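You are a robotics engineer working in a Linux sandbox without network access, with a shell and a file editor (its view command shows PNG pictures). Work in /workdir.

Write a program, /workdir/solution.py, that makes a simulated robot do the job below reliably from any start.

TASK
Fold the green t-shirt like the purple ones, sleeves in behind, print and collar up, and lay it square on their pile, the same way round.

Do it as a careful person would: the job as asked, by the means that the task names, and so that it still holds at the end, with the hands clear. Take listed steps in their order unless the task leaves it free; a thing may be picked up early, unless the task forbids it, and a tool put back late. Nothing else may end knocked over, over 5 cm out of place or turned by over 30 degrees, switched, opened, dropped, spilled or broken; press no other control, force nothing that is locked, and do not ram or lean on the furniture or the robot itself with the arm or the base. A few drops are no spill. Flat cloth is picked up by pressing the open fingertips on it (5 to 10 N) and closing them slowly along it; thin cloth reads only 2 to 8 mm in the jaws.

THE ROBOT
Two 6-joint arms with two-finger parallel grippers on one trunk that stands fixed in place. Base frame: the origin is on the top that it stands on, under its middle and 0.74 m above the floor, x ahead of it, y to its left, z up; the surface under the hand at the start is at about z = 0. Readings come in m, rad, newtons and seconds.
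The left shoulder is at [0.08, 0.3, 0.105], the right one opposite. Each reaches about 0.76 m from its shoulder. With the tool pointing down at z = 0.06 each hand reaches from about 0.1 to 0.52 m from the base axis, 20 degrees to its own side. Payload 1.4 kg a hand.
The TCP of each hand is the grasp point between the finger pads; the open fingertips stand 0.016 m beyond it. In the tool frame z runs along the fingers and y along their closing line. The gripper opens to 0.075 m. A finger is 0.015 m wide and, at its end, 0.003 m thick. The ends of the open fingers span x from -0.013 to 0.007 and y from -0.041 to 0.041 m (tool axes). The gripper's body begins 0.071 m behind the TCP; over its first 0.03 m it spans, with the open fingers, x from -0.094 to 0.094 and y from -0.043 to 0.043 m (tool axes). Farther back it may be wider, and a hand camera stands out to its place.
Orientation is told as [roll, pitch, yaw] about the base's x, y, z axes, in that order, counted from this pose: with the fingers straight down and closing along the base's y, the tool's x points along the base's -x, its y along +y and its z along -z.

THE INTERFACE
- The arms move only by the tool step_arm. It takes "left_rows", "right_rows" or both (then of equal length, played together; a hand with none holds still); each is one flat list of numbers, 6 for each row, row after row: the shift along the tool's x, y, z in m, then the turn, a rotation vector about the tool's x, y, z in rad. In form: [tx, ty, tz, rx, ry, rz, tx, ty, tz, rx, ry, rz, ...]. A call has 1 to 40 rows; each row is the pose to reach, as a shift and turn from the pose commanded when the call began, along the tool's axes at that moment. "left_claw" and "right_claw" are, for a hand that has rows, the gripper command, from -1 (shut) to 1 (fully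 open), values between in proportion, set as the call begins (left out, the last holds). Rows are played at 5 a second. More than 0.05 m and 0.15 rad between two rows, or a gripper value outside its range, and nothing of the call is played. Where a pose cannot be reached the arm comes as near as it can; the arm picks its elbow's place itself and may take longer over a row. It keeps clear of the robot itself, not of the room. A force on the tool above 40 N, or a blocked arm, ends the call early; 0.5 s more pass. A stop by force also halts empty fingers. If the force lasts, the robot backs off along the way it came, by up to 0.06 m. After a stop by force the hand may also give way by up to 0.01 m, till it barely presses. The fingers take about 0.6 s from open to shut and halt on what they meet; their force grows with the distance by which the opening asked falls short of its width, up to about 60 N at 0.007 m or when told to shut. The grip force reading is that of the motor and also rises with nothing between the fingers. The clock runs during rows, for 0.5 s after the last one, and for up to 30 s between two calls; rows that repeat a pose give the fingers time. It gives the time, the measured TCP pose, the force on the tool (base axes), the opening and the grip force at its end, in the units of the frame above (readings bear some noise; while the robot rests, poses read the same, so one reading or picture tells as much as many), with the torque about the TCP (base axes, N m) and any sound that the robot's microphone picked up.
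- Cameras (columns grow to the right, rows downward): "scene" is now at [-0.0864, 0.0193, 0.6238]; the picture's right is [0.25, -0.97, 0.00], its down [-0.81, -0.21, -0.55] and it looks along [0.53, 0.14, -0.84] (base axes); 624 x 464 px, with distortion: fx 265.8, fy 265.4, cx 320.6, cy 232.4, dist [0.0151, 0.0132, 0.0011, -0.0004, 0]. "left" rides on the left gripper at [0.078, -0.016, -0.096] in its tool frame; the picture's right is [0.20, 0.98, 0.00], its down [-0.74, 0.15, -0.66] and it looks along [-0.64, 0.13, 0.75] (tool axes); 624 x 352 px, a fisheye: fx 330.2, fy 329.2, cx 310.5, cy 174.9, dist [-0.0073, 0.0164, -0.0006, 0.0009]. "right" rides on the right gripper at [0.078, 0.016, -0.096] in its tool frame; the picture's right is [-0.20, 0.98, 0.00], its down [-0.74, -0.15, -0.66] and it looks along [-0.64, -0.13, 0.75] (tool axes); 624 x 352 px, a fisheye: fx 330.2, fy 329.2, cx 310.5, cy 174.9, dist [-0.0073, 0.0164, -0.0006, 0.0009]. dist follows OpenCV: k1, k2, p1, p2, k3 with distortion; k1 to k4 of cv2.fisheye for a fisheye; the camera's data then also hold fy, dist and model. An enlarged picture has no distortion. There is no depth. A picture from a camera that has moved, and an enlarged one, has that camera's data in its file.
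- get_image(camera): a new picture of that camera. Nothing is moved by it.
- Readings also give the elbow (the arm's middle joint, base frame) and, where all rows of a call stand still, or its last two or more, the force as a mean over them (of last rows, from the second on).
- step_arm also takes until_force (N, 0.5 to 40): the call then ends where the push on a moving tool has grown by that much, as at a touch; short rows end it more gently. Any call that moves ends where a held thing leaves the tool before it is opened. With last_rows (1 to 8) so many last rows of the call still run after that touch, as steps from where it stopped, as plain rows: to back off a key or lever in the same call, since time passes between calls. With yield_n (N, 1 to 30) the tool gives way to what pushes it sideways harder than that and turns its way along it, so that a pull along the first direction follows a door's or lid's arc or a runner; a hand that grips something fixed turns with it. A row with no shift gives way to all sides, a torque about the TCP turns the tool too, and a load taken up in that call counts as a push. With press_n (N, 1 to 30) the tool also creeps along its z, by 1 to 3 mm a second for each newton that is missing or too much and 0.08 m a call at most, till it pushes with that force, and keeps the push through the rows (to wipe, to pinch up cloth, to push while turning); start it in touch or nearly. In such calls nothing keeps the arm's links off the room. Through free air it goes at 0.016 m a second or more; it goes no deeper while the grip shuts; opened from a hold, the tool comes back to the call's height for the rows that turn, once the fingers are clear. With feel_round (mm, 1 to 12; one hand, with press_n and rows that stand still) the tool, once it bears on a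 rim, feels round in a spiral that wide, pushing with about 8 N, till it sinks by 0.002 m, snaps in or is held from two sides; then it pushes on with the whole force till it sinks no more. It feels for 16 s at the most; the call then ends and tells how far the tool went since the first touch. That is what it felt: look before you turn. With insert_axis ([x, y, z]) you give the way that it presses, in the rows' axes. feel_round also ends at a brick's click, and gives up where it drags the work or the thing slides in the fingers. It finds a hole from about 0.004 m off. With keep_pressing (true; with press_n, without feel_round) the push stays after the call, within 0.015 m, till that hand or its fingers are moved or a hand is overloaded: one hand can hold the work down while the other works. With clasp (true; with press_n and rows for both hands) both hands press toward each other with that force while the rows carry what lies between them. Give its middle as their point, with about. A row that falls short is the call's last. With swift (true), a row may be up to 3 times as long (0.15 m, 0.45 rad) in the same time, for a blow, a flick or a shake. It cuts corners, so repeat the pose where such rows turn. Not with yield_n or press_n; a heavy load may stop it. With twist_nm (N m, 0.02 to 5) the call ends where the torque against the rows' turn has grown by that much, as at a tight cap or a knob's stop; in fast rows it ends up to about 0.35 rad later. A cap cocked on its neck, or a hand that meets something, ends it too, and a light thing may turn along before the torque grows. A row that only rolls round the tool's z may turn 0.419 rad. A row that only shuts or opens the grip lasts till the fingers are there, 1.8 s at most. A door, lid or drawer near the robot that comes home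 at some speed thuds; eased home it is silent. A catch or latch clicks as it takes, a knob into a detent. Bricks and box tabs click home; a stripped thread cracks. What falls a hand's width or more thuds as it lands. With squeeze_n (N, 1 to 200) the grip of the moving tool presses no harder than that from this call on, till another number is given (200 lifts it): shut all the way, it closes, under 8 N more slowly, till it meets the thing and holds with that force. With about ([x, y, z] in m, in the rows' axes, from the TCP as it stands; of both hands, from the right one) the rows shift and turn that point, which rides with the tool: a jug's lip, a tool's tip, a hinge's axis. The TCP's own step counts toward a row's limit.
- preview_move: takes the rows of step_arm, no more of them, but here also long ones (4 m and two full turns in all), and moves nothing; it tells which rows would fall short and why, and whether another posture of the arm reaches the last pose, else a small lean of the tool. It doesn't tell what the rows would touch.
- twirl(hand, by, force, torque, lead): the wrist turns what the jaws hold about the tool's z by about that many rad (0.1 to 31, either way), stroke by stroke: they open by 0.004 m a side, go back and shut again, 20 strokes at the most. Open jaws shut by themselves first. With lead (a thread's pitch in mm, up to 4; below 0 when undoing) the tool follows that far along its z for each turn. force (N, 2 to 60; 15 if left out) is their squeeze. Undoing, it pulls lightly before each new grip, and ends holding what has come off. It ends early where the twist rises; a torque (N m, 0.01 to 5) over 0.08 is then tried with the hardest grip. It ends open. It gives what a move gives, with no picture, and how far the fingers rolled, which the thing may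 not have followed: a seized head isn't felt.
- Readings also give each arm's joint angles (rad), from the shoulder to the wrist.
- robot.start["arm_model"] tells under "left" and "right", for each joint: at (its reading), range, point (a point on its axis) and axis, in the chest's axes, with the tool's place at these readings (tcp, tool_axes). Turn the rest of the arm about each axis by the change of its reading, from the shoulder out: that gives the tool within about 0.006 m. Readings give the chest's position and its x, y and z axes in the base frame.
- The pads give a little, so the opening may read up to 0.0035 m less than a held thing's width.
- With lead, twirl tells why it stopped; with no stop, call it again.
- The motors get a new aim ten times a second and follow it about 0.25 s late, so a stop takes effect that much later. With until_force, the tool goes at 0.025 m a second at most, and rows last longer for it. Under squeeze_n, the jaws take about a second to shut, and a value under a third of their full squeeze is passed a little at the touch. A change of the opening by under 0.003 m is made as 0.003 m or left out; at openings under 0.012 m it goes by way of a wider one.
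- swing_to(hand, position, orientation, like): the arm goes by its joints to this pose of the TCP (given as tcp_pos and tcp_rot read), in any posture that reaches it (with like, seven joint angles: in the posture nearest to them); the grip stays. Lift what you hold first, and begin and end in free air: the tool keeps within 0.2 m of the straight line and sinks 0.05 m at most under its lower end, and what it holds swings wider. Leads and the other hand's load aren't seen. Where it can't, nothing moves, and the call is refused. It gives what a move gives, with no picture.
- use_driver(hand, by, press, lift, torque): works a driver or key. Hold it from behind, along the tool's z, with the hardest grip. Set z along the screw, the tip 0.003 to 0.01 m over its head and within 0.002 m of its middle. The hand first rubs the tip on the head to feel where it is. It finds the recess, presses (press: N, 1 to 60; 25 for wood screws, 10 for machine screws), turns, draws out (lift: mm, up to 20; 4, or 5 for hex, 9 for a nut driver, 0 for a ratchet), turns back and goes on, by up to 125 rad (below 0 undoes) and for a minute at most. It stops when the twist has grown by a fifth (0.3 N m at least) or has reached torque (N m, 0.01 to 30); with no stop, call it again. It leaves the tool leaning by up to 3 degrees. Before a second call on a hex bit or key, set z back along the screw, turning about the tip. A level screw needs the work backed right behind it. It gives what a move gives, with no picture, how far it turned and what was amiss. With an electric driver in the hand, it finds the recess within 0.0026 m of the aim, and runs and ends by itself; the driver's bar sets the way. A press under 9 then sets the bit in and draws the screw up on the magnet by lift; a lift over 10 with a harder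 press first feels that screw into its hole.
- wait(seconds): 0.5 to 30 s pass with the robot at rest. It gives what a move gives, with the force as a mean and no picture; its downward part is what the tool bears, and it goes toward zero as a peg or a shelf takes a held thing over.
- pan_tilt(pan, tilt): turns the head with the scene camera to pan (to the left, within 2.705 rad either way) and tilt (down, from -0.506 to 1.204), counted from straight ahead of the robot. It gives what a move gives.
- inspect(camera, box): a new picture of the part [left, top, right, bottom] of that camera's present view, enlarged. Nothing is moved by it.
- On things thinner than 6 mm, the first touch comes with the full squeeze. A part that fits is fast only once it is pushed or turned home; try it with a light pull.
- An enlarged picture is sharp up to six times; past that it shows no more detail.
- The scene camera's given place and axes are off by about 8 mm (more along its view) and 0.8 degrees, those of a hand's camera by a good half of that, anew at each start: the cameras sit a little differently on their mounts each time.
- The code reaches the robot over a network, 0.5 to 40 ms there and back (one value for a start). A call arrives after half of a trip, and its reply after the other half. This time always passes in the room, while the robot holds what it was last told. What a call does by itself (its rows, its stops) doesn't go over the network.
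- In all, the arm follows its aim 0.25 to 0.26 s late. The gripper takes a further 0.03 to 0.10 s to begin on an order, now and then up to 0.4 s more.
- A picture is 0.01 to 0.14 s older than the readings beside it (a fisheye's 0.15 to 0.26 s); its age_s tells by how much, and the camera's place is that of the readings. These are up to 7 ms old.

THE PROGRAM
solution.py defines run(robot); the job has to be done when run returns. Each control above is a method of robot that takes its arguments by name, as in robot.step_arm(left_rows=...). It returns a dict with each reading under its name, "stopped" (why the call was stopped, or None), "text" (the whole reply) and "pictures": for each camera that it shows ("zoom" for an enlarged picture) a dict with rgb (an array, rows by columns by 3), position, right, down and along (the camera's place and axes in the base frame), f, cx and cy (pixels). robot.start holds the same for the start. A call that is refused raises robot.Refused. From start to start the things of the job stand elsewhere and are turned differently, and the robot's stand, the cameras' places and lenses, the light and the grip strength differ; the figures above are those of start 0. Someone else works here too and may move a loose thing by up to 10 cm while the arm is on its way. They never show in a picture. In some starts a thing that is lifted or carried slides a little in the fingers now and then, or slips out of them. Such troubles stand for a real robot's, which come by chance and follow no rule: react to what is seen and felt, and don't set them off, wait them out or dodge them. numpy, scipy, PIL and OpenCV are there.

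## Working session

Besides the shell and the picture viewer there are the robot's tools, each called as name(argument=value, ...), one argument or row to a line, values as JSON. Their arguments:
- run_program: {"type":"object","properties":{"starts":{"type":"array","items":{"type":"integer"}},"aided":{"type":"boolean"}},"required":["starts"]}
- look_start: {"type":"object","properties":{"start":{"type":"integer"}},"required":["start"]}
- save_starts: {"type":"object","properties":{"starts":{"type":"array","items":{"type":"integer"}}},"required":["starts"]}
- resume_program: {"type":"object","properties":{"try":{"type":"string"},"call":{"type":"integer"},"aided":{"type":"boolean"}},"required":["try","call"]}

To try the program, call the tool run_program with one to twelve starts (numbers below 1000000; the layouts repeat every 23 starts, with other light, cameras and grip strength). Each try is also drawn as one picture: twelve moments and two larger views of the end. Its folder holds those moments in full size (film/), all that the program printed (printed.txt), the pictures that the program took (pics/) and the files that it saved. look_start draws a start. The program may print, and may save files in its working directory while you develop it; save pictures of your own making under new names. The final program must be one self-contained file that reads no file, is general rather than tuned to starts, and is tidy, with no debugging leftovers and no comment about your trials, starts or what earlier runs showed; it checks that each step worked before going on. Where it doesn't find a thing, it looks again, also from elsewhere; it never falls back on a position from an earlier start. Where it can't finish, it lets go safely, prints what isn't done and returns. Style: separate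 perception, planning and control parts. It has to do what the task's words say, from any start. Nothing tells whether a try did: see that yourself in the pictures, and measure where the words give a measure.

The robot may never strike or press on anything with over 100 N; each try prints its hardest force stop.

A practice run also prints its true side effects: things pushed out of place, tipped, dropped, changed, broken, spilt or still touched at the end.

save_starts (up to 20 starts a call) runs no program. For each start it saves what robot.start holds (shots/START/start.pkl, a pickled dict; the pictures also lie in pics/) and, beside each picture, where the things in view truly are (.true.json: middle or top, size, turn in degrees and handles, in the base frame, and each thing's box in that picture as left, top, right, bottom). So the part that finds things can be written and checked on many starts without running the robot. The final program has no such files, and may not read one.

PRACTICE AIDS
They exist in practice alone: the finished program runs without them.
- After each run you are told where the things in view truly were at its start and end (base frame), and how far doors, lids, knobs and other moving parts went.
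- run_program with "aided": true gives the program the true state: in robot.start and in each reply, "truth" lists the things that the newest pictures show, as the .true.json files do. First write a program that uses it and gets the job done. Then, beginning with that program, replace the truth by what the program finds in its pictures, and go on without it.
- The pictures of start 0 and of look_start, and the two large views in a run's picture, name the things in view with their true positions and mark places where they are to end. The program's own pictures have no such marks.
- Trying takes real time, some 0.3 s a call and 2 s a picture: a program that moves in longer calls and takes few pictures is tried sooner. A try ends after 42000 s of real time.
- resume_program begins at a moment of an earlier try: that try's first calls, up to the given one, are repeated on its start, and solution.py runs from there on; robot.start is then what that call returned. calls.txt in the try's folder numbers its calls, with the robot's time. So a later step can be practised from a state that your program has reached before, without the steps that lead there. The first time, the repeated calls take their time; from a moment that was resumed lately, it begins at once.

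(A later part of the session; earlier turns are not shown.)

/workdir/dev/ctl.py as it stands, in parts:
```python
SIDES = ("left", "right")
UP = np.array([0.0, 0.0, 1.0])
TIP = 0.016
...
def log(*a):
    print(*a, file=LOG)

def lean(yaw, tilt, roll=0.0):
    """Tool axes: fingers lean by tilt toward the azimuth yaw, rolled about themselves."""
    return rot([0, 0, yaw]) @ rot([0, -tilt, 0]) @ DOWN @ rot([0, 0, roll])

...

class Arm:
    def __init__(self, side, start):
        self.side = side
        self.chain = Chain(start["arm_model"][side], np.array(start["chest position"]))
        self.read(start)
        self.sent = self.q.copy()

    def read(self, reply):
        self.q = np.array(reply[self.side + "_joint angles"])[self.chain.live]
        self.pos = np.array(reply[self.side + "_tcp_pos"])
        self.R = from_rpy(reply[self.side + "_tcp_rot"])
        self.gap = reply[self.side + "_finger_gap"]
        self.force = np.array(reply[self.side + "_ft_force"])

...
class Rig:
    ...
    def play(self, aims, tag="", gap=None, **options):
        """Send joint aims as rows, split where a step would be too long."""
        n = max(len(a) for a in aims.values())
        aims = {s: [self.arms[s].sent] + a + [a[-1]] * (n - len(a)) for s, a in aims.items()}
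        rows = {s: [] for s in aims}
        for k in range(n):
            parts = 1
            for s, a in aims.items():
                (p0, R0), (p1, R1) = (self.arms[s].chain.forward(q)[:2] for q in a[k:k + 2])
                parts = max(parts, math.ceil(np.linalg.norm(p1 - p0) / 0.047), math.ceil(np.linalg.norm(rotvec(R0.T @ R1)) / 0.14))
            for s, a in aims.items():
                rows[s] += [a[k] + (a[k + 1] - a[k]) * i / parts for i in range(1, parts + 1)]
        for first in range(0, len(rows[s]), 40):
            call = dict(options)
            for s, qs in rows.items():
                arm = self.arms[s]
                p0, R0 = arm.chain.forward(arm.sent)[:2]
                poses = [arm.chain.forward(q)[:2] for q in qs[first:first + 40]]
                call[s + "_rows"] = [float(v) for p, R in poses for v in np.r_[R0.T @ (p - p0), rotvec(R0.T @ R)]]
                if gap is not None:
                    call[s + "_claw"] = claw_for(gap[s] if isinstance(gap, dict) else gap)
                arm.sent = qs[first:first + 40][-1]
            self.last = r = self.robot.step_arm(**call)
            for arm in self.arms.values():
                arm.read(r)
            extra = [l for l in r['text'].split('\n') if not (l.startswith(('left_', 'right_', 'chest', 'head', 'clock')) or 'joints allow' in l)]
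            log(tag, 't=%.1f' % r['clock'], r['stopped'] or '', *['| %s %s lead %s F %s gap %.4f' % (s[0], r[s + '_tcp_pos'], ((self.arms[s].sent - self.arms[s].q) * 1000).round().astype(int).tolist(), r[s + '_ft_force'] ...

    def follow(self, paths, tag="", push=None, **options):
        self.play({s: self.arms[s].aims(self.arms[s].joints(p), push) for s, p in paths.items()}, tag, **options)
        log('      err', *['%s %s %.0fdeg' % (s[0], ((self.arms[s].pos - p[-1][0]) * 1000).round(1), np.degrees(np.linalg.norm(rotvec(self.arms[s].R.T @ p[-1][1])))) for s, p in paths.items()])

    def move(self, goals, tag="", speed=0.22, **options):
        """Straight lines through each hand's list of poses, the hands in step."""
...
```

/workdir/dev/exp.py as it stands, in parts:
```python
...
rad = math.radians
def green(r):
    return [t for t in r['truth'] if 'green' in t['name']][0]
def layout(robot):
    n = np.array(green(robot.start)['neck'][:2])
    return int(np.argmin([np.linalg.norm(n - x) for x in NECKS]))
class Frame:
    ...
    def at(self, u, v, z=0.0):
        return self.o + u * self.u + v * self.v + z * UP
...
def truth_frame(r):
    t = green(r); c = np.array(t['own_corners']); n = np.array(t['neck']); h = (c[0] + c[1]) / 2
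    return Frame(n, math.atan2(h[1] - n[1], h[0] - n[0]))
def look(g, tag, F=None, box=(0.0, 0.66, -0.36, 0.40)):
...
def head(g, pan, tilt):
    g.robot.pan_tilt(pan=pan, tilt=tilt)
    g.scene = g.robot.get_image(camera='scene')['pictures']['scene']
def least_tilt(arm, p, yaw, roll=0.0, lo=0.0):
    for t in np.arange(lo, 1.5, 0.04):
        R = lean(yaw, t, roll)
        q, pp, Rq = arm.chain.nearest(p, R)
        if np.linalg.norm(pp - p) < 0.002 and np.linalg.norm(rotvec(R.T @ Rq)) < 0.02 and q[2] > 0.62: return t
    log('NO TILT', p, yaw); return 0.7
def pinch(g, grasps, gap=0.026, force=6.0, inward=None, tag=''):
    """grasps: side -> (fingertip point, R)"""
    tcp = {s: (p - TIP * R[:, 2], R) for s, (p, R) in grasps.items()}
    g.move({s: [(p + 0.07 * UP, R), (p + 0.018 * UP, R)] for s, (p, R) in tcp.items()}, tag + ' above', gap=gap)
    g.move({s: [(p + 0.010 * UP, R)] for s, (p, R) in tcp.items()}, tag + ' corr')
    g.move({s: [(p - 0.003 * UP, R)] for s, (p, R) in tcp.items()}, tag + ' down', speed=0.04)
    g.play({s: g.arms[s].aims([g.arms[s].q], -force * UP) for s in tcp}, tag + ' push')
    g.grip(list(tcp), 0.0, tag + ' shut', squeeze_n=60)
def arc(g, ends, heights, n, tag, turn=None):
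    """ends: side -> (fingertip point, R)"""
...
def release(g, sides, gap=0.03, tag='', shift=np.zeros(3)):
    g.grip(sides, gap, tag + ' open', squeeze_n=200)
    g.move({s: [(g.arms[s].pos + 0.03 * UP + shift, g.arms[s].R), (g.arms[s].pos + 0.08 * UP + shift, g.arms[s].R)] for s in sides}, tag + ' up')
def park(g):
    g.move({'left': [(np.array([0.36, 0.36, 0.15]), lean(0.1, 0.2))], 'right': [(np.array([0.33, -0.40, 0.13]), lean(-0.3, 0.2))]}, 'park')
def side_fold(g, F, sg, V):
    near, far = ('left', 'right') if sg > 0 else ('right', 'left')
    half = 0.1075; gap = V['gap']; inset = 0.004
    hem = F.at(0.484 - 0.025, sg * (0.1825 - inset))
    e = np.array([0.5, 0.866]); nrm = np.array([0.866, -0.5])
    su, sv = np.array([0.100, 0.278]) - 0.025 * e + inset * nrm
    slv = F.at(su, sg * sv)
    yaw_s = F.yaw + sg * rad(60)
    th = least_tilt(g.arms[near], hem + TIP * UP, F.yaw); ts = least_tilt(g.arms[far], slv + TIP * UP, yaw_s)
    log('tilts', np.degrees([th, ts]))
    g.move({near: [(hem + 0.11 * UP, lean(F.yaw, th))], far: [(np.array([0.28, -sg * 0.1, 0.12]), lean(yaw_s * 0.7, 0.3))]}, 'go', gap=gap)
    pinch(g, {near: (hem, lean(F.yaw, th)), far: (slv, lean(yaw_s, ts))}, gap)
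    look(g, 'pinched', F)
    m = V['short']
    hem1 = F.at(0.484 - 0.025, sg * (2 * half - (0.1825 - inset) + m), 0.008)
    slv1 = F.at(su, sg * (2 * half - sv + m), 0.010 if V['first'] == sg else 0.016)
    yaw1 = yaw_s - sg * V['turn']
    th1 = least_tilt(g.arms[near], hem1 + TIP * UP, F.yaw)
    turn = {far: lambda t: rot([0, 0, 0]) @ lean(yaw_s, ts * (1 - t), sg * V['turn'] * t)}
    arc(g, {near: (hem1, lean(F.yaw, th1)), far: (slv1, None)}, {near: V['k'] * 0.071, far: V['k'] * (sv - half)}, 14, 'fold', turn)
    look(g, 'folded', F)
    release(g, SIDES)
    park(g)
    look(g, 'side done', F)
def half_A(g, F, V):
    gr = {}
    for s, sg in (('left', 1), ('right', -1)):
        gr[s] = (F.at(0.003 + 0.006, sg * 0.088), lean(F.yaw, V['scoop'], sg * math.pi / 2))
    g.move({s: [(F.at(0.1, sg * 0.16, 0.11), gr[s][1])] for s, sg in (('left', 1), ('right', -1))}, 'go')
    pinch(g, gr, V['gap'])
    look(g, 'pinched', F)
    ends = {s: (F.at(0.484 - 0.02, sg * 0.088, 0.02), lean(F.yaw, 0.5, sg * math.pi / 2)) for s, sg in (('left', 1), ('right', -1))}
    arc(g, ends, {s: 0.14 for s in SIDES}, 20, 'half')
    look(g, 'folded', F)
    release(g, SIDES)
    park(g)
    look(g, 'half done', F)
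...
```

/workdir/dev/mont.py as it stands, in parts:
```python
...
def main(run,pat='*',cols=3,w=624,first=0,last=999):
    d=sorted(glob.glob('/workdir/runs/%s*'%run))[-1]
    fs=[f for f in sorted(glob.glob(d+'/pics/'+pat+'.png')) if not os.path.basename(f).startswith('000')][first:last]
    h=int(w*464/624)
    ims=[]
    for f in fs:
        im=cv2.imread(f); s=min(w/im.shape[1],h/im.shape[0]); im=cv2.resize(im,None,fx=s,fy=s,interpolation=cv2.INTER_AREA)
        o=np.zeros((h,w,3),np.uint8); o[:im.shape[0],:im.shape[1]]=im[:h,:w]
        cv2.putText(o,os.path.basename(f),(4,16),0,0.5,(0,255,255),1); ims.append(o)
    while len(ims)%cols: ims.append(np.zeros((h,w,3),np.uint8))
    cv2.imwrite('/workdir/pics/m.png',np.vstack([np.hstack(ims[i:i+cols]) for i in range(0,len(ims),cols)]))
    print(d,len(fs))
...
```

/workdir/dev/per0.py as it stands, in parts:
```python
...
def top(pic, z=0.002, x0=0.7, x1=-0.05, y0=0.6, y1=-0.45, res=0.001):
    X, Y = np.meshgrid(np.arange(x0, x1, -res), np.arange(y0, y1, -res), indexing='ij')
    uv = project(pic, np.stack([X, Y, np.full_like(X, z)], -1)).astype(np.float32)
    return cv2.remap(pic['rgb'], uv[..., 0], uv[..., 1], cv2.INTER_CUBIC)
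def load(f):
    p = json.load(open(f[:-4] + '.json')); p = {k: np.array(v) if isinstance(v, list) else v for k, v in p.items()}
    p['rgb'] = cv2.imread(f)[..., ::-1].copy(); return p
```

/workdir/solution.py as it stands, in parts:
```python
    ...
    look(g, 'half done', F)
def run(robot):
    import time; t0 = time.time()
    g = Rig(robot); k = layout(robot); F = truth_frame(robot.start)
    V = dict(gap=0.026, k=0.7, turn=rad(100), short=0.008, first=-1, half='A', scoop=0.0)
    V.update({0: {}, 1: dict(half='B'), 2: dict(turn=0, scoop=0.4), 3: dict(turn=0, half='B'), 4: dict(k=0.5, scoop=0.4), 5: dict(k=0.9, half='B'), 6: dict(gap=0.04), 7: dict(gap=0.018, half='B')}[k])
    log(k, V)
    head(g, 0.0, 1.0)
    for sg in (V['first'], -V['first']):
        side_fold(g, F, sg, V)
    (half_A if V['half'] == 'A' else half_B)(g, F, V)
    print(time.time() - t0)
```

View /workdir/runs/008_start4/film.png

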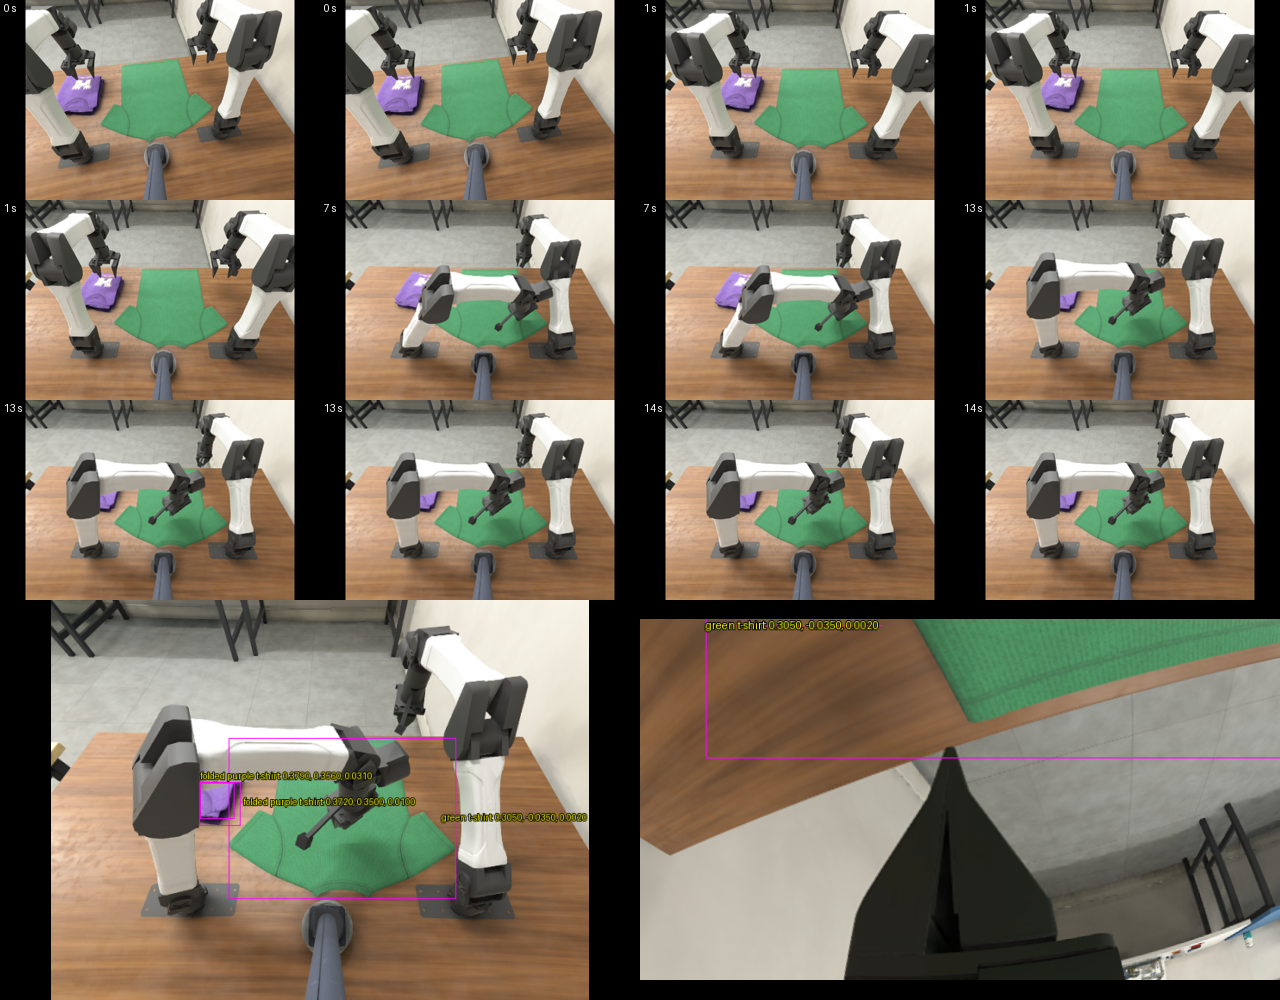

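```bash
cd /workdir/dev; python3 - <<'EOF'
s=open('ctl.py').read()
s=s.replace("""for s in aims], *extra)
""","""for s in aims], *extra)
            if r["stopped"] or "out of reach" in r["text"]:
                for arm in self.arms.values():
                    arm.sent = arm.q.copy()
                raise Blocked(r["stopped"] or tag + ": " + " ".join(extra)[50:200])
""")
s=s.replace("class Arm:","class Blocked(Exception):\n    pass\n\nclass Arm:")
open('ctl.py','w').write(s)
s=open('exp.py').read()
i=s.index('def side_fold'); j=s.index('def half_A')
s=s[:i]+'''def aside(sg):
    return (np.array([0.25, sg * 0.50, 0.16]), lean(sg * 0.8, 0.2))
def side_fold(g, F, sg, V):
    near, far = ('left', 'right') if sg > 0 else ('right', 'left')
    half = 0.1075; gap = V['gap']; inset = 0.004
    hem = F.at(0.484 - 0.025, sg * (0.1825 - inset))
    e = np.array([0.5, 0.866]); nrm = np.array([0.866, -0.5])
    su, sv = np.array([0.100, 0.278]) - 0.03 * e + inset * nrm
    slv = F.at(su, sg * sv)
    yaw_s = F.yaw + sg * rad(60)
    th = least_tilt(g.arms[near], hem + TIP * UP, F.yaw, lo=0.3); ts = least_tilt(g.arms[far], slv + TIP * UP, yaw_s, lo=0.4)
    log('tilts', np.degrees([th, ts]))
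    g.move({near: [aside(sg)], far: [(np.array([0.28, -sg * 0.05, 0.12]), lean(yaw_s * 0.7, 0.3))]}, 'go', gap=gap)
    pinch(g, {far: (slv, lean(yaw_s, ts))}, gap)
    look(g, 'pinched', F)
    m = V['short']
    f0 = 0.4
    arc(g, {far: (F.at(su, sg * (half + 0.035), 0.085), None)}, {far: 0.025}, 8, 'fold', {far: lambda t: lean(yaw_s, ts * (1 - f0 * t), sg * V['turn'] * f0 * t)})
    g.move({near: [(np.array([0.42, sg * 0.32, 0.15]), lean(0, 0.3))]}, 'go')
    pinch(g, {near: (hem, lean(F.yaw, th))}, gap)
    look(g, 'pinched', F)
    hem1 = F.at(0.484 - 0.025, sg * (2 * half - (0.1825 - inset) + m), 0.008)
    slv1 = F.at(su, sg * (2 * half - sv + m), 0.010 if V['first'] == sg else 0.016)
    th1 = least_tilt(g.arms[near], hem1 + TIP * UP, F.yaw, lo=0.3)
    turn = {far: lambda t: lean(yaw_s, ts * (1 - f0) * (1 - t), sg * V['turn'] * (f0 + (1 - f0) * t))}
    arc(g, {near: (hem1, lean(F.yaw, th1)), far: (slv1, None)}, {near: V['k'] * 0.071, far: 0.04}, 12, 'fold', turn)
    look(g, 'folded', F)
    release(g, SIDES)
    park(g)
    look(g, 'side done', F)
def side_seq(g, F, V):
    half = 0.1075; gap = V['gap']; inset = 0.004
    for sg in (V['first'], -V['first']):
        s = 'left' if sg > 0 else 'right'
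        p = np.array([0.103, 0.278 - 0.010]); a = rad(V['diag']); d = np.array([math.cos(a), math.sin(a)]); n = np.array([-d[1], d[0]])
        r = (p - [0, half]) @ n; p1 = p - (2 * r - V['short']) * n
        R = lean(F.yaw, -0.5)
        g.move({s: [(F.at(0.2, sg * 0.25, 0.11), lean(F.yaw, -0.1))]}, 'go', gap=gap)
        pinch(g, {s: (F.at(p[0], sg * p[1]), R)}, gap)
        look(g, 'pinched', F)
        arc(g, {s: (F.at(p1[0], sg * p1[1], 0.010 if V['first'] == sg else 0.016), lean(F.yaw - sg * 2 * a, 0))}, {s: V['k'] * r * 0.85}, 14, 'fold')
        release(g, [s])
        g.move({s: [(np.array([0.38, sg * 0.28, 0.13]), lean(0, 0.3))]}, 'go')
        look(g, 'sleeve done', F)
    for sg in (V['first'], -V['first']):
        s = 'left' if sg > 0 else 'right'
        c = np.array(green(g.last)['own_corners'][0 if sg > 0 else 1]); c[2] = 0
        hem = c - 0.025 * F.u - sg * inset * F.v
        th = least_tilt(g.arms[s], hem + TIP * UP, F.yaw, lo=0.3)
        pinch(g, {s: (hem, lean(F.yaw, th))}, gap)
        hem1 = F.at(0.484 - 0.025, sg * (2 * half - (0.1825 - inset) + V['short']), 0.008)
        arc(g, {s: (hem1, lean(F.yaw, least_tilt(g.arms[s], hem1 + TIP * UP, F.yaw, lo=0.3)))}, {s: V['k'] * 0.071}, 10, 'fold')
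        release(g, [s])
        g.move({s: [(np.array([0.38, sg * 0.3, 0.15]), lean(0, 0.3))]}, 'go')
        look(g, 'hem done', F)
'''+s[j:]+'''
def run(robot):
    import time, traceback; t0 = time.time()
    try: main(robot)
    except Exception as e:
        log(traceback.format_exc()); print('ERR', repr(e)[:200])
    print(round(time.time() - t0))
'''
open('exp.py','w').write(s)
EOF
cat > e4.py <<'EOF'
def main(robot):
    g = Rig(robot); k = layout(robot); F = truth_frame(robot.start)
    V = dict(gap=0.026, k=0.7, turn=rad(100), short=0.008, first=-1, half='A', scoop=0.0, seq=False, diag=8.8)
    V.update({0: {}, 1: dict(half='B'), 2: dict(turn=0, scoop=0.4), 3: dict(gap=0.036, half='B'), 4: dict(seq=True, scoop=0.4), 5: dict(seq=True, diag=4, half='B'), 6: dict(seq=True, gap=0.036), 7: dict(seq=True, half='B')}[k])
    log(k, V)
    head(g, 0.0, 1.0)
    if V['seq']: side_seq(g, F, V)
    else:
        for sg in (V['first'], -V['first']):
            side_fold(g, F, sg, V)
    (half_A if V['half'] == 'A' else half_B)(g, F, V)
EOF
cat kin.py ctl.py exp.py e4.py > ../solution.py
for i in 0 4; do python3 fake.py $i; grep -B1 -E '[0-9][0-9]deg|TILT' /tmp/log.txt | cut -c1-100; done
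```

```text
1
0 sim time 71.2
1
4 sim time 71.60000000000002
```

run_program(
  starts=[0,1,2,3,4,5,6,7],
  aided=true,
)

```text
start 0: the program ran to its end; ended at 44 s after 33 calls; force stops 0; side effects: night tee is still touched; picture: runs/009_start0/film.png
truly, at the start (base frame, m): green t-shirt middle [0.311, 0.027, 0.002], its own corners (two of the hem, then the upper outer ends) [[0.586, 0.185, 0.002], [0.554, -0.178, 0.003], [0.16, -0.235, 0.003], [0.209, 0.311, 0.003]], the middle of its top edge [0.088, 0.047, 0.002], 100% lying open; folded purple t-shirt middle [0.46, 0.408, 0.031], turned 89.0 degrees; folded purple t-shirt middle [0.454, 0.401, 0.01], turned 87.0 degrees
truly, at the end (base frame, m): green t-shirt middle [0.304, 0.065, 0.009], its own corners (two of the hem, then the upper outer ends) [[0.579, 0.178, 0.017], [0.547, 0.005, 0.011], [0.21, 0.087, 0.021], [0.192, 0.19, 0.054]], the middle of its top edge [0.084, 0.058, 0.002], 64% lying open; folded purple t-shirt middle [0.46, 0.408, 0.031], turned 89.0 degrees; folded purple t-shirt middle [0.454, 0.401, 0.01], turned 87.0 degrees
ERR Blocked(' above: rm can: row 4 (row 4: the arm would meet the other arm; short by 0.024 m and 0.017 rad)')
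419

start 1: the program ran to its end; ended at 16 s after 12 calls; force stops 0; side effects: none; picture: runs/009_start1/film.png
truly, at the start (base frame, m): green t-shirt middle [0.33, 0.027, 0.002], its own corners (two of the hem, then the upper outer ends) [[0.588, 0.212, 0.002], [0.591, -0.153, 0.003], [0.205, -0.248, 0.003], [0.201, 0.301, 0.003]], the middle of its top edge [0.106, 0.025, 0.002], 100% lying open; folded purple t-shirt middle [0.408, 0.405, 0.031], turned 99.0 degrees; folded purple t-shirt middle [0.403, 0.398, 0.01], turned 96.0 degrees
truly, at the end (base frame, m): green t-shirt middle [0.327, 0.023, 0.002], its own corners (two of the hem, then the upper outer ends) [[0.585, 0.207, 0.002], [0.588, -0.157, 0.002], [0.2, -0.248, 0.002], [0.201, 0.297, 0.002]], the middle of its top edge [0.105, 0.023, 0.002], 100% lying open
ERR Blocked(' above: arm can: row 5 (row 5: the arm would meet the other arm; short by 0.009 m and 0.0 rad)')
154

start 2: the program ran to its end; ended at 16 s after 12 calls; force stops 0; side effects: none; picture: runs/009_start2/film.png
truly, at the start (base frame, m): green t-shirt middle [0.317, -0.022, 0.002], its own corners (two of the hem, then the upper outer ends) [[0.589, 0.14, 0.002], [0.562, -0.223, 0.003], [0.169, -0.286, 0.003], [0.211, 0.261, 0.003]], the middle of its top edge [0.093, -0.005, 0.002], 100% lying open; folded purple t-shirt middle [0.393, 0.363, 0.031], turned 89.0 degrees; folded purple t-shirt middle [0.387, 0.357, 0.01], turned 86.0 degrees
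truly, at the end (base frame, m): green t-shirt middle [0.314, -0.029, 0.002], its own corners (two of the hem, then the upper outer ends) [[0.583, 0.138, 0.002], [0.562, -0.226, 0.002], [0.169, -0.294, 0.002], [0.205, 0.252, 0.002]], the middle of its top edge [0.092, -0.016, 0.002], 100% lying open
ERR Blocked(' above: arm can: row 3 (row 3: the arm would meet the other arm; short by 0.007 m and 0.0 rad)')
127

start 3: the program ran to its end; ended at 6 s after 4 calls; force stops 0; side effects: none; picture: runs/009_start3/film.png
truly, at the start (base frame, m): green t-shirt middle [0.299, 0.016, 0.002], its own corners (two of the hem, then the upper outer ends) [[0.581, 0.161, 0.002], [0.531, -0.2, 0.003], [0.136, -0.238, 0.003], [0.211, 0.306, 0.003]], the middle of its top edge [0.077, 0.047, 0.002], 100% lying open; folded purple t-shirt middle [0.432, 0.361, 0.031], turned 83.0 degrees; folded purple t-shirt middle [0.425, 0.356, 0.01], turned 80.0 degrees
truly, at the end (base frame, m): green t-shirt middle [0.299, 0.016, 0.002], its own corners (two of the hem, then the upper outer ends) [[0.581, 0.161, 0.002], [0.531, -0.2, 0.003], [0.136, -0.238, 0.003], [0.211, 0.306, 0.003]], the middle of its top edge [0.077, 0.047, 0.002], 100% lying open
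ERR Blocked(" above: rm can: row 9 (row 9: the arm would meet the robot's body; short by 0.015 m and 0.0 rad)")
5

start 4: the program ran to its end; ended at 67 s after 48 calls; force stops 0; side effects: none; picture: runs/009_start4/film.png
truly, at the start (base frame, m): green t-shirt middle [0.305, -0.035, 0.002], its own corners (two of the hem, then the upper outer ends) [[0.567, 0.145, 0.002], [0.563, -0.219, 0.003], [0.176, -0.308, 0.003], [0.181, 0.241, 0.003]], the middle of its top edge [0.081, -0.033, 0.002], 100% lying open; folded purple t-shirt middle [0.379, 0.356, 0.031], turned 83.0 degrees; folded purple t-shirt middle [0.372, 0.35, 0.01], turned 80.0 degrees
truly, at the end (base frame, m): green t-shirt middle [0.314, -0.014, 0.005], its own corners (two of the hem, then the upper outer ends) [[0.573, 0.126, 0.002], [0.557, -0.059, 0.02], [0.247, -0.031, 0.014], [0.191, 0.23, 0.002]], the middle of its top edge [0.087, -0.042, 0.002], 77% lying open; folded purple t-shirt middle [0.372, 0.347, 0.01], turned 81.0 degrees; folded purple t-shirt middle [0.378, 0.353, 0.031], turned 84.0 degrees
ERR Blocked(' above: rm can: row 1 (row 1: the arm would meet the other arm; short by 0.017 m and 0.017 rad) right hand out of reach, approached as far as the arm can: row')
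426

start 5: the program ran to its end; ended at 87 s after 58 calls; force stops 0; side effects: none; picture: runs/009_start5/film.png
truly, at the start (base frame, m): green t-shirt middle [0.325, 0.017, 0.002], its own corners (two of the hem, then the upper outer ends) [[0.585, 0.199, 0.002], [0.584, -0.166, 0.003], [0.197, -0.257, 0.003], [0.198, 0.292, 0.003]], the middle of its top edge [0.101, 0.018, 0.002], 100% lying open; folded purple t-shirt middle [0.461, 0.394, 0.031], turned 88.0 degrees; folded purple t-shirt middle [0.455, 0.388, 0.01], turned 86.0 degrees
truly, at the end (base frame, m): green t-shirt middle [0.23, 0.05, 0.009], its own corners (two of the hem, then the upper outer ends) [[0.152, 0.153, 0.017], [0.352, 0.119, 0.005], [0.233, 0.024, 0.005], [0.197, 0.275, 0.001]], the middle of its top edge [0.114, 0.0, 0.002], 43% lying open; folded purple t-shirt middle [0.461, 0.394, 0.031], turned 88.0 degrees; folded purple t-shirt middle [0.455, 0.388, 0.01], turned 86.0 degrees
638

start 6: the program ran to its end; ended at 63 s after 48 calls; force stops 0; side effects: none; picture: runs/009_start6/film.png
truly, at the start (base frame, m): green t-shirt middle [0.306, 0.006, 0.002], its own corners (two of the hem, then the upper outer ends) [[0.588, 0.153, 0.002], [0.539, -0.209, 0.003], [0.143, -0.249, 0.003], [0.216, 0.296, 0.003]], the middle of its top edge [0.084, 0.036, 0.002], 100% lying open; folded purple t-shirt middle [0.489, 0.35, 0.031], turned 86.0 degrees; folded purple t-shirt middle [0.483, 0.344, 0.01], turned 84.0 degrees
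truly, at the end (base frame, m): green t-shirt middle [0.321, 0.008, 0.007], its own corners (two of the hem, then the upper outer ends) [[0.56, 0.011, 0.019], [0.561, -0.068, 0.019], [0.262, 0.019, 0.015], [0.235, 0.008, 0.018]], the middle of its top edge [0.094, 0.034, 0.002], 58% lying open; folded purple t-shirt middle [0.483, 0.344, 0.01], turned 84.0 degrees; folded purple t-shirt middle [0.489, 0.35, 0.031], turned 86.0 degrees
ERR Blocked('stopped in row 2 (right hand): the arm was blocked (forearm on the other arm); the commanded pose is now the measured one')
463

start 7: the program ran to its end; ended at 81 s after 58 calls; force stops 0; side effects: none; picture: runs/009_start7/film.png
truly, at the start (base frame, m): green t-shirt middle [0.304, 0.017, 0.002], its own corners (two of the hem, then the upper outer ends) [[0.573, 0.187, 0.002], [0.555, -0.177, 0.003], [0.164, -0.251, 0.003], [0.191, 0.298, 0.003]], the middle of its top edge [0.081, 0.028, 0.002], 100% lying open; folded purple t-shirt middle [0.362, 0.417, 0.031], turned 87.0 degrees; folded purple t-shirt middle [0.356, 0.411, 0.01], turned 84.0 degrees
truly, at the end (base frame, m): green t-shirt middle [0.2, 0.037, 0.009], its own corners (two of the hem, then the upper outer ends) [[0.15, 0.102, 0.029], [0.13, -0.048, 0.042], [0.248, 0.014, 0.012], [0.194, 0.284, 0.002]], the middle of its top edge [0.093, 0.013, 0.002], 39% lying open; folded purple t-shirt middle [0.362, 0.413, 0.031], turned 88.0 degrees; folded purple t-shirt middle [0.356, 0.406, 0.01], turned 86.0 degrees
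571
```

```bash
cd /workdir/dev; cat > mm.py <<'EOF'
"""montage: mm.py cols width run:idx,idx ... (idx into the sorted zoom pictures; a:b ranges)"""
import sys,glob,cv2,numpy as np,os
cols,w=int(sys.argv[1]),int(sys.argv[2]); ims=[]
for a in sys.argv[3:]:
    run,_,sel=a.partition(':'); r,_,st=run.partition('/')
    d=glob.glob('/workdir/runs/%s_*%s'%(r,st) if st else '/workdir/runs/%s_*'%r)
    d=[x for x in d if not st or x.endswith('start'+st)][0]
    fs=[f for f in sorted(glob.glob(d+'/pics/*.png')) if not os.path.basename(f).startswith('000') and 'scene' not in f]
    if sel:
        o=[]
        for x in sel.split(','):
            if '..' in x:
                i,j=x.split('..'); o+=fs[int(i) if i else None:int(j) if j else None]
            else: o.append(fs[int(x)])
        fs=o
    for f in fs:
        im=cv2.imread(f); im=cv2.resize(im,None,fx=w/im.shape[1],fy=w/im.shape[1],interpolation=cv2.INTER_AREA)
        cv2.putText(im,st+' '+os.path.basename(f)[:3],(4,16),0,0.55,(0,0,0),3); cv2.putText(im,st+' '+os.path.basename(f)[:3],(4,16),0,0.55,(0,255,255),1); ims.append(im[:int(w*0.8),:w])
h=max(i.shape[0] for i in ims)
ims=[np.pad(i,((0,h-i.shape[0]),(0,w-i.shape[1]),(0,0))) for i in ims]
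while len(ims)%cols: ims.append(np.zeros((h,w,3),np.uint8))
cv2.imwrite('/workdir/pics/m.png',np.vstack([np.hstack(ims[i:i+cols]) for i in range(0,len(ims),cols)]))
EOF
python3 mm.py 4 470 009/0 009/6 009/7:-3..
```

```text
(no output)
```

View /workdir/pics/m.png

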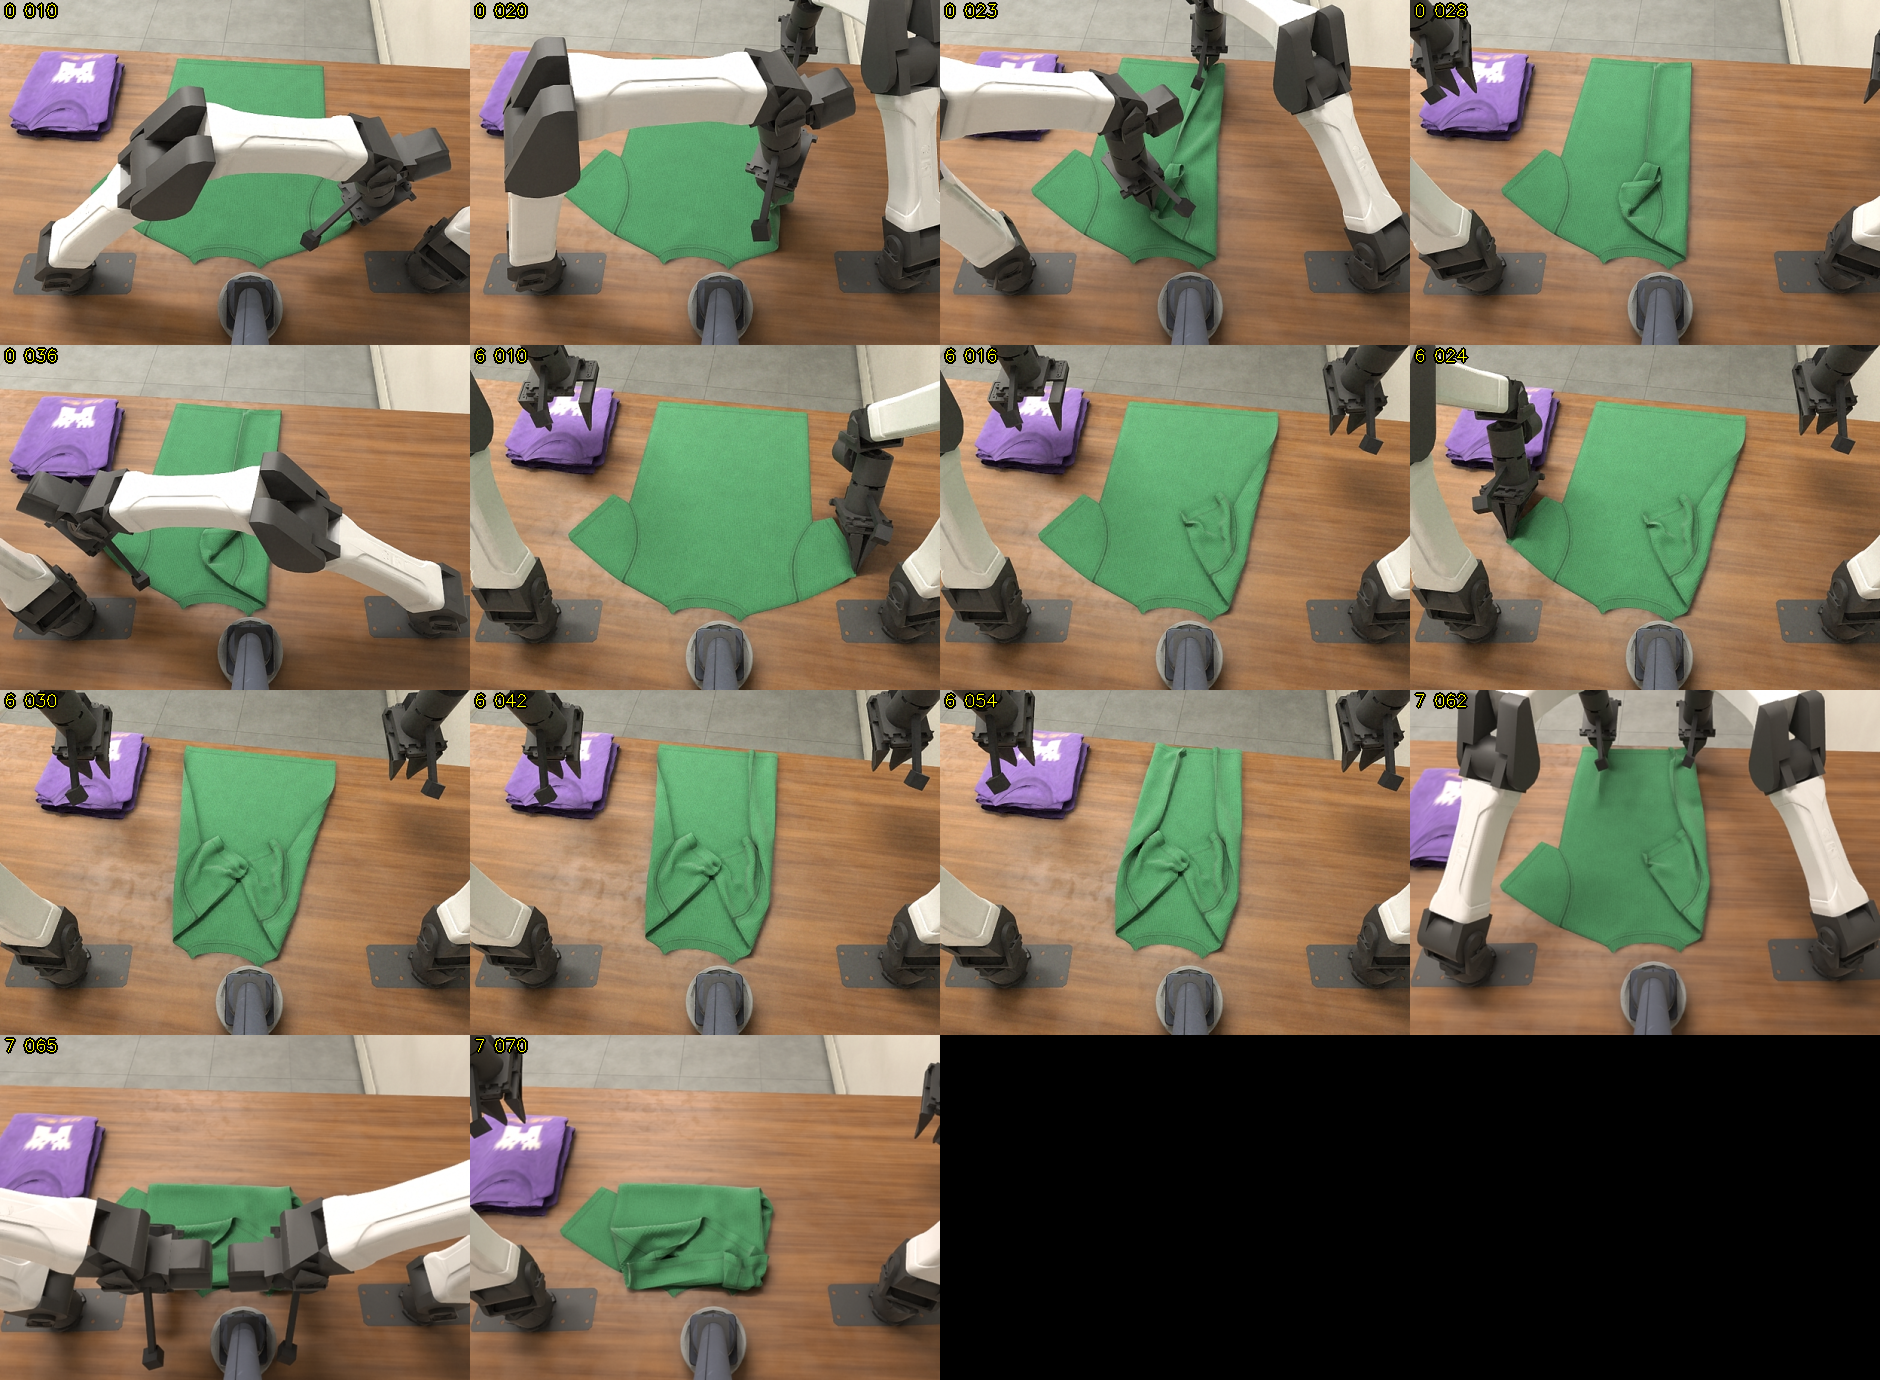

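```bash
cd /workdir/dev; cat > tv.py <<'EOF'
"""top views: tv.py cols z x0,x1,y0,y1 scale run/start:idx,..."""
import sys,glob,os
from per0 import *
cols=int(sys.argv[1]); z=float(sys.argv[2]); x0,x1,y0,y1=map(float,sys.argv[3].split(',')); res=0.001/float(sys.argv[4]); ims=[]
for a in sys.argv[5:]:
    run,_,sel=a.partition(':'); r,_,sts=run.partition('/')
    ds=sorted(glob.glob('/workdir/runs/%s_*'%r),key=lambda d:(len(d),d))
    if sts: ds=[x for x in ds if x.split('start')[-1] in sts.split(',')]
    for d in ds:
        fs=[f for f in sorted(glob.glob(d+'/pics/*zoom.png'))]
        for x in sel.split(','):
            try: f=fs[int(x)]
            except IndexError: continue
            im=top(load(f),z,x1,x0,y1,y0,res)[...,::-1].copy()
            for gx in np.arange(-1,1,0.1):
                for gy in np.arange(-1,1,0.1): cv2.circle(im,(int((y1-gy)/res),int((x1-gx)/res)),1,(255,255,255),-1)
            t=d.split('start')[-1]+' '+os.path.basename(f)[:3]
            cv2.putText(im,t,(4,16),0,0.55,(0,0,0),3); cv2.putText(im,t,(4,16),0,0.55,(0,255,255),1); ims.append(im)
while len(ims)%cols: ims.append(np.zeros_like(ims[0]))
cv2.imwrite('/workdir/pics/m.png',np.vstack([np.hstack(ims[i:i+cols]) for i in range(0,len(ims),cols)]))
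EOF
python3 tv.py 4 0.004 0.03,0.62,-0.2,0.2 1.2 009/0:3 009/6:5 009/4:-1 009/5:-4; grep -E 'fold|shut|push' ../runs/009_start0/log.txt | cut -c1-230
```

```text
 push t=8.8  | l [0.1484, -0.2042, 0.028] lead [-1, 57, 39, 47, -10, 0] F [0.1, -4.3, 10.5] gap 0.0261
 shut t=9.8  | l [0.1512, -0.2022, 0.0278] lead [4, 57, 39, 42, -16, 0] F [-0.5, -1.3, 10.1] gap 0.0016
fold t=12.4  | l [0.1627, -0.0997, 0.096] lead [-7, -33, 16, -13, -22, 31] F [3.6, -11.5, 4.0] gap 0.0016
 push t=19.1  | r [0.5236, -0.1726, 0.0182] lead [0, 55, 37, 34, -6, 0] F [-0.3, 0.5, 6.9] gap 0.0261
 shut t=20.0  | r [0.5229, -0.1704, 0.018] lead [0, 55, 37, 32, 8, 0] F [-2.1, -1.9, 8.1] gap 0.0020
fold t=23.4  | r [0.5321, -0.0406, 0.0258] lead [8, -28, 42, -55, 18, 15] F [15.5, 8.8, 6.3] gap 0.0020 | l [0.1765, 0.0676, 0.0265] lead [-9, 24, 16, -28, 13, 27] F [-1.2, 0.1, 5.2] gap 0.0016
LOOK folded own [[0.482, 0.165, 0.002], [0.455, -0.051, 0.008], [0.11, 0.045, 0.015], [0.096, 0.268, 0.002]] neck [-0.001 -0.006  0.002] top 0.041
 push t=36.9  | r [0.1925, 0.2893, 0.0267] lead [-2, 66, 41, 84, -27, 0] F [0.0, 2.8, 8.9] gap 0.0261
 shut t=37.9  | r [0.1947, 0.2882, 0.0265] lead [-2, 64, 43, 81, -35, 2] F [-1.9, -5.7, 8.4] gap 0.0016
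fold t=40.5  | r [0.1834, 0.176, 0.0909] lead [-11, -38, 12, 23, -17, 20] F [2.7, 13.5, 2.3] gap 0.0008
    side_fold(g, F, sg, V)
  File "solution.py", line 281, in side_fold
    self.play({s: self.arms[s].aims(self.arms[s].joints(p), push) for s, p in paths.items()}, tag, **options)
```

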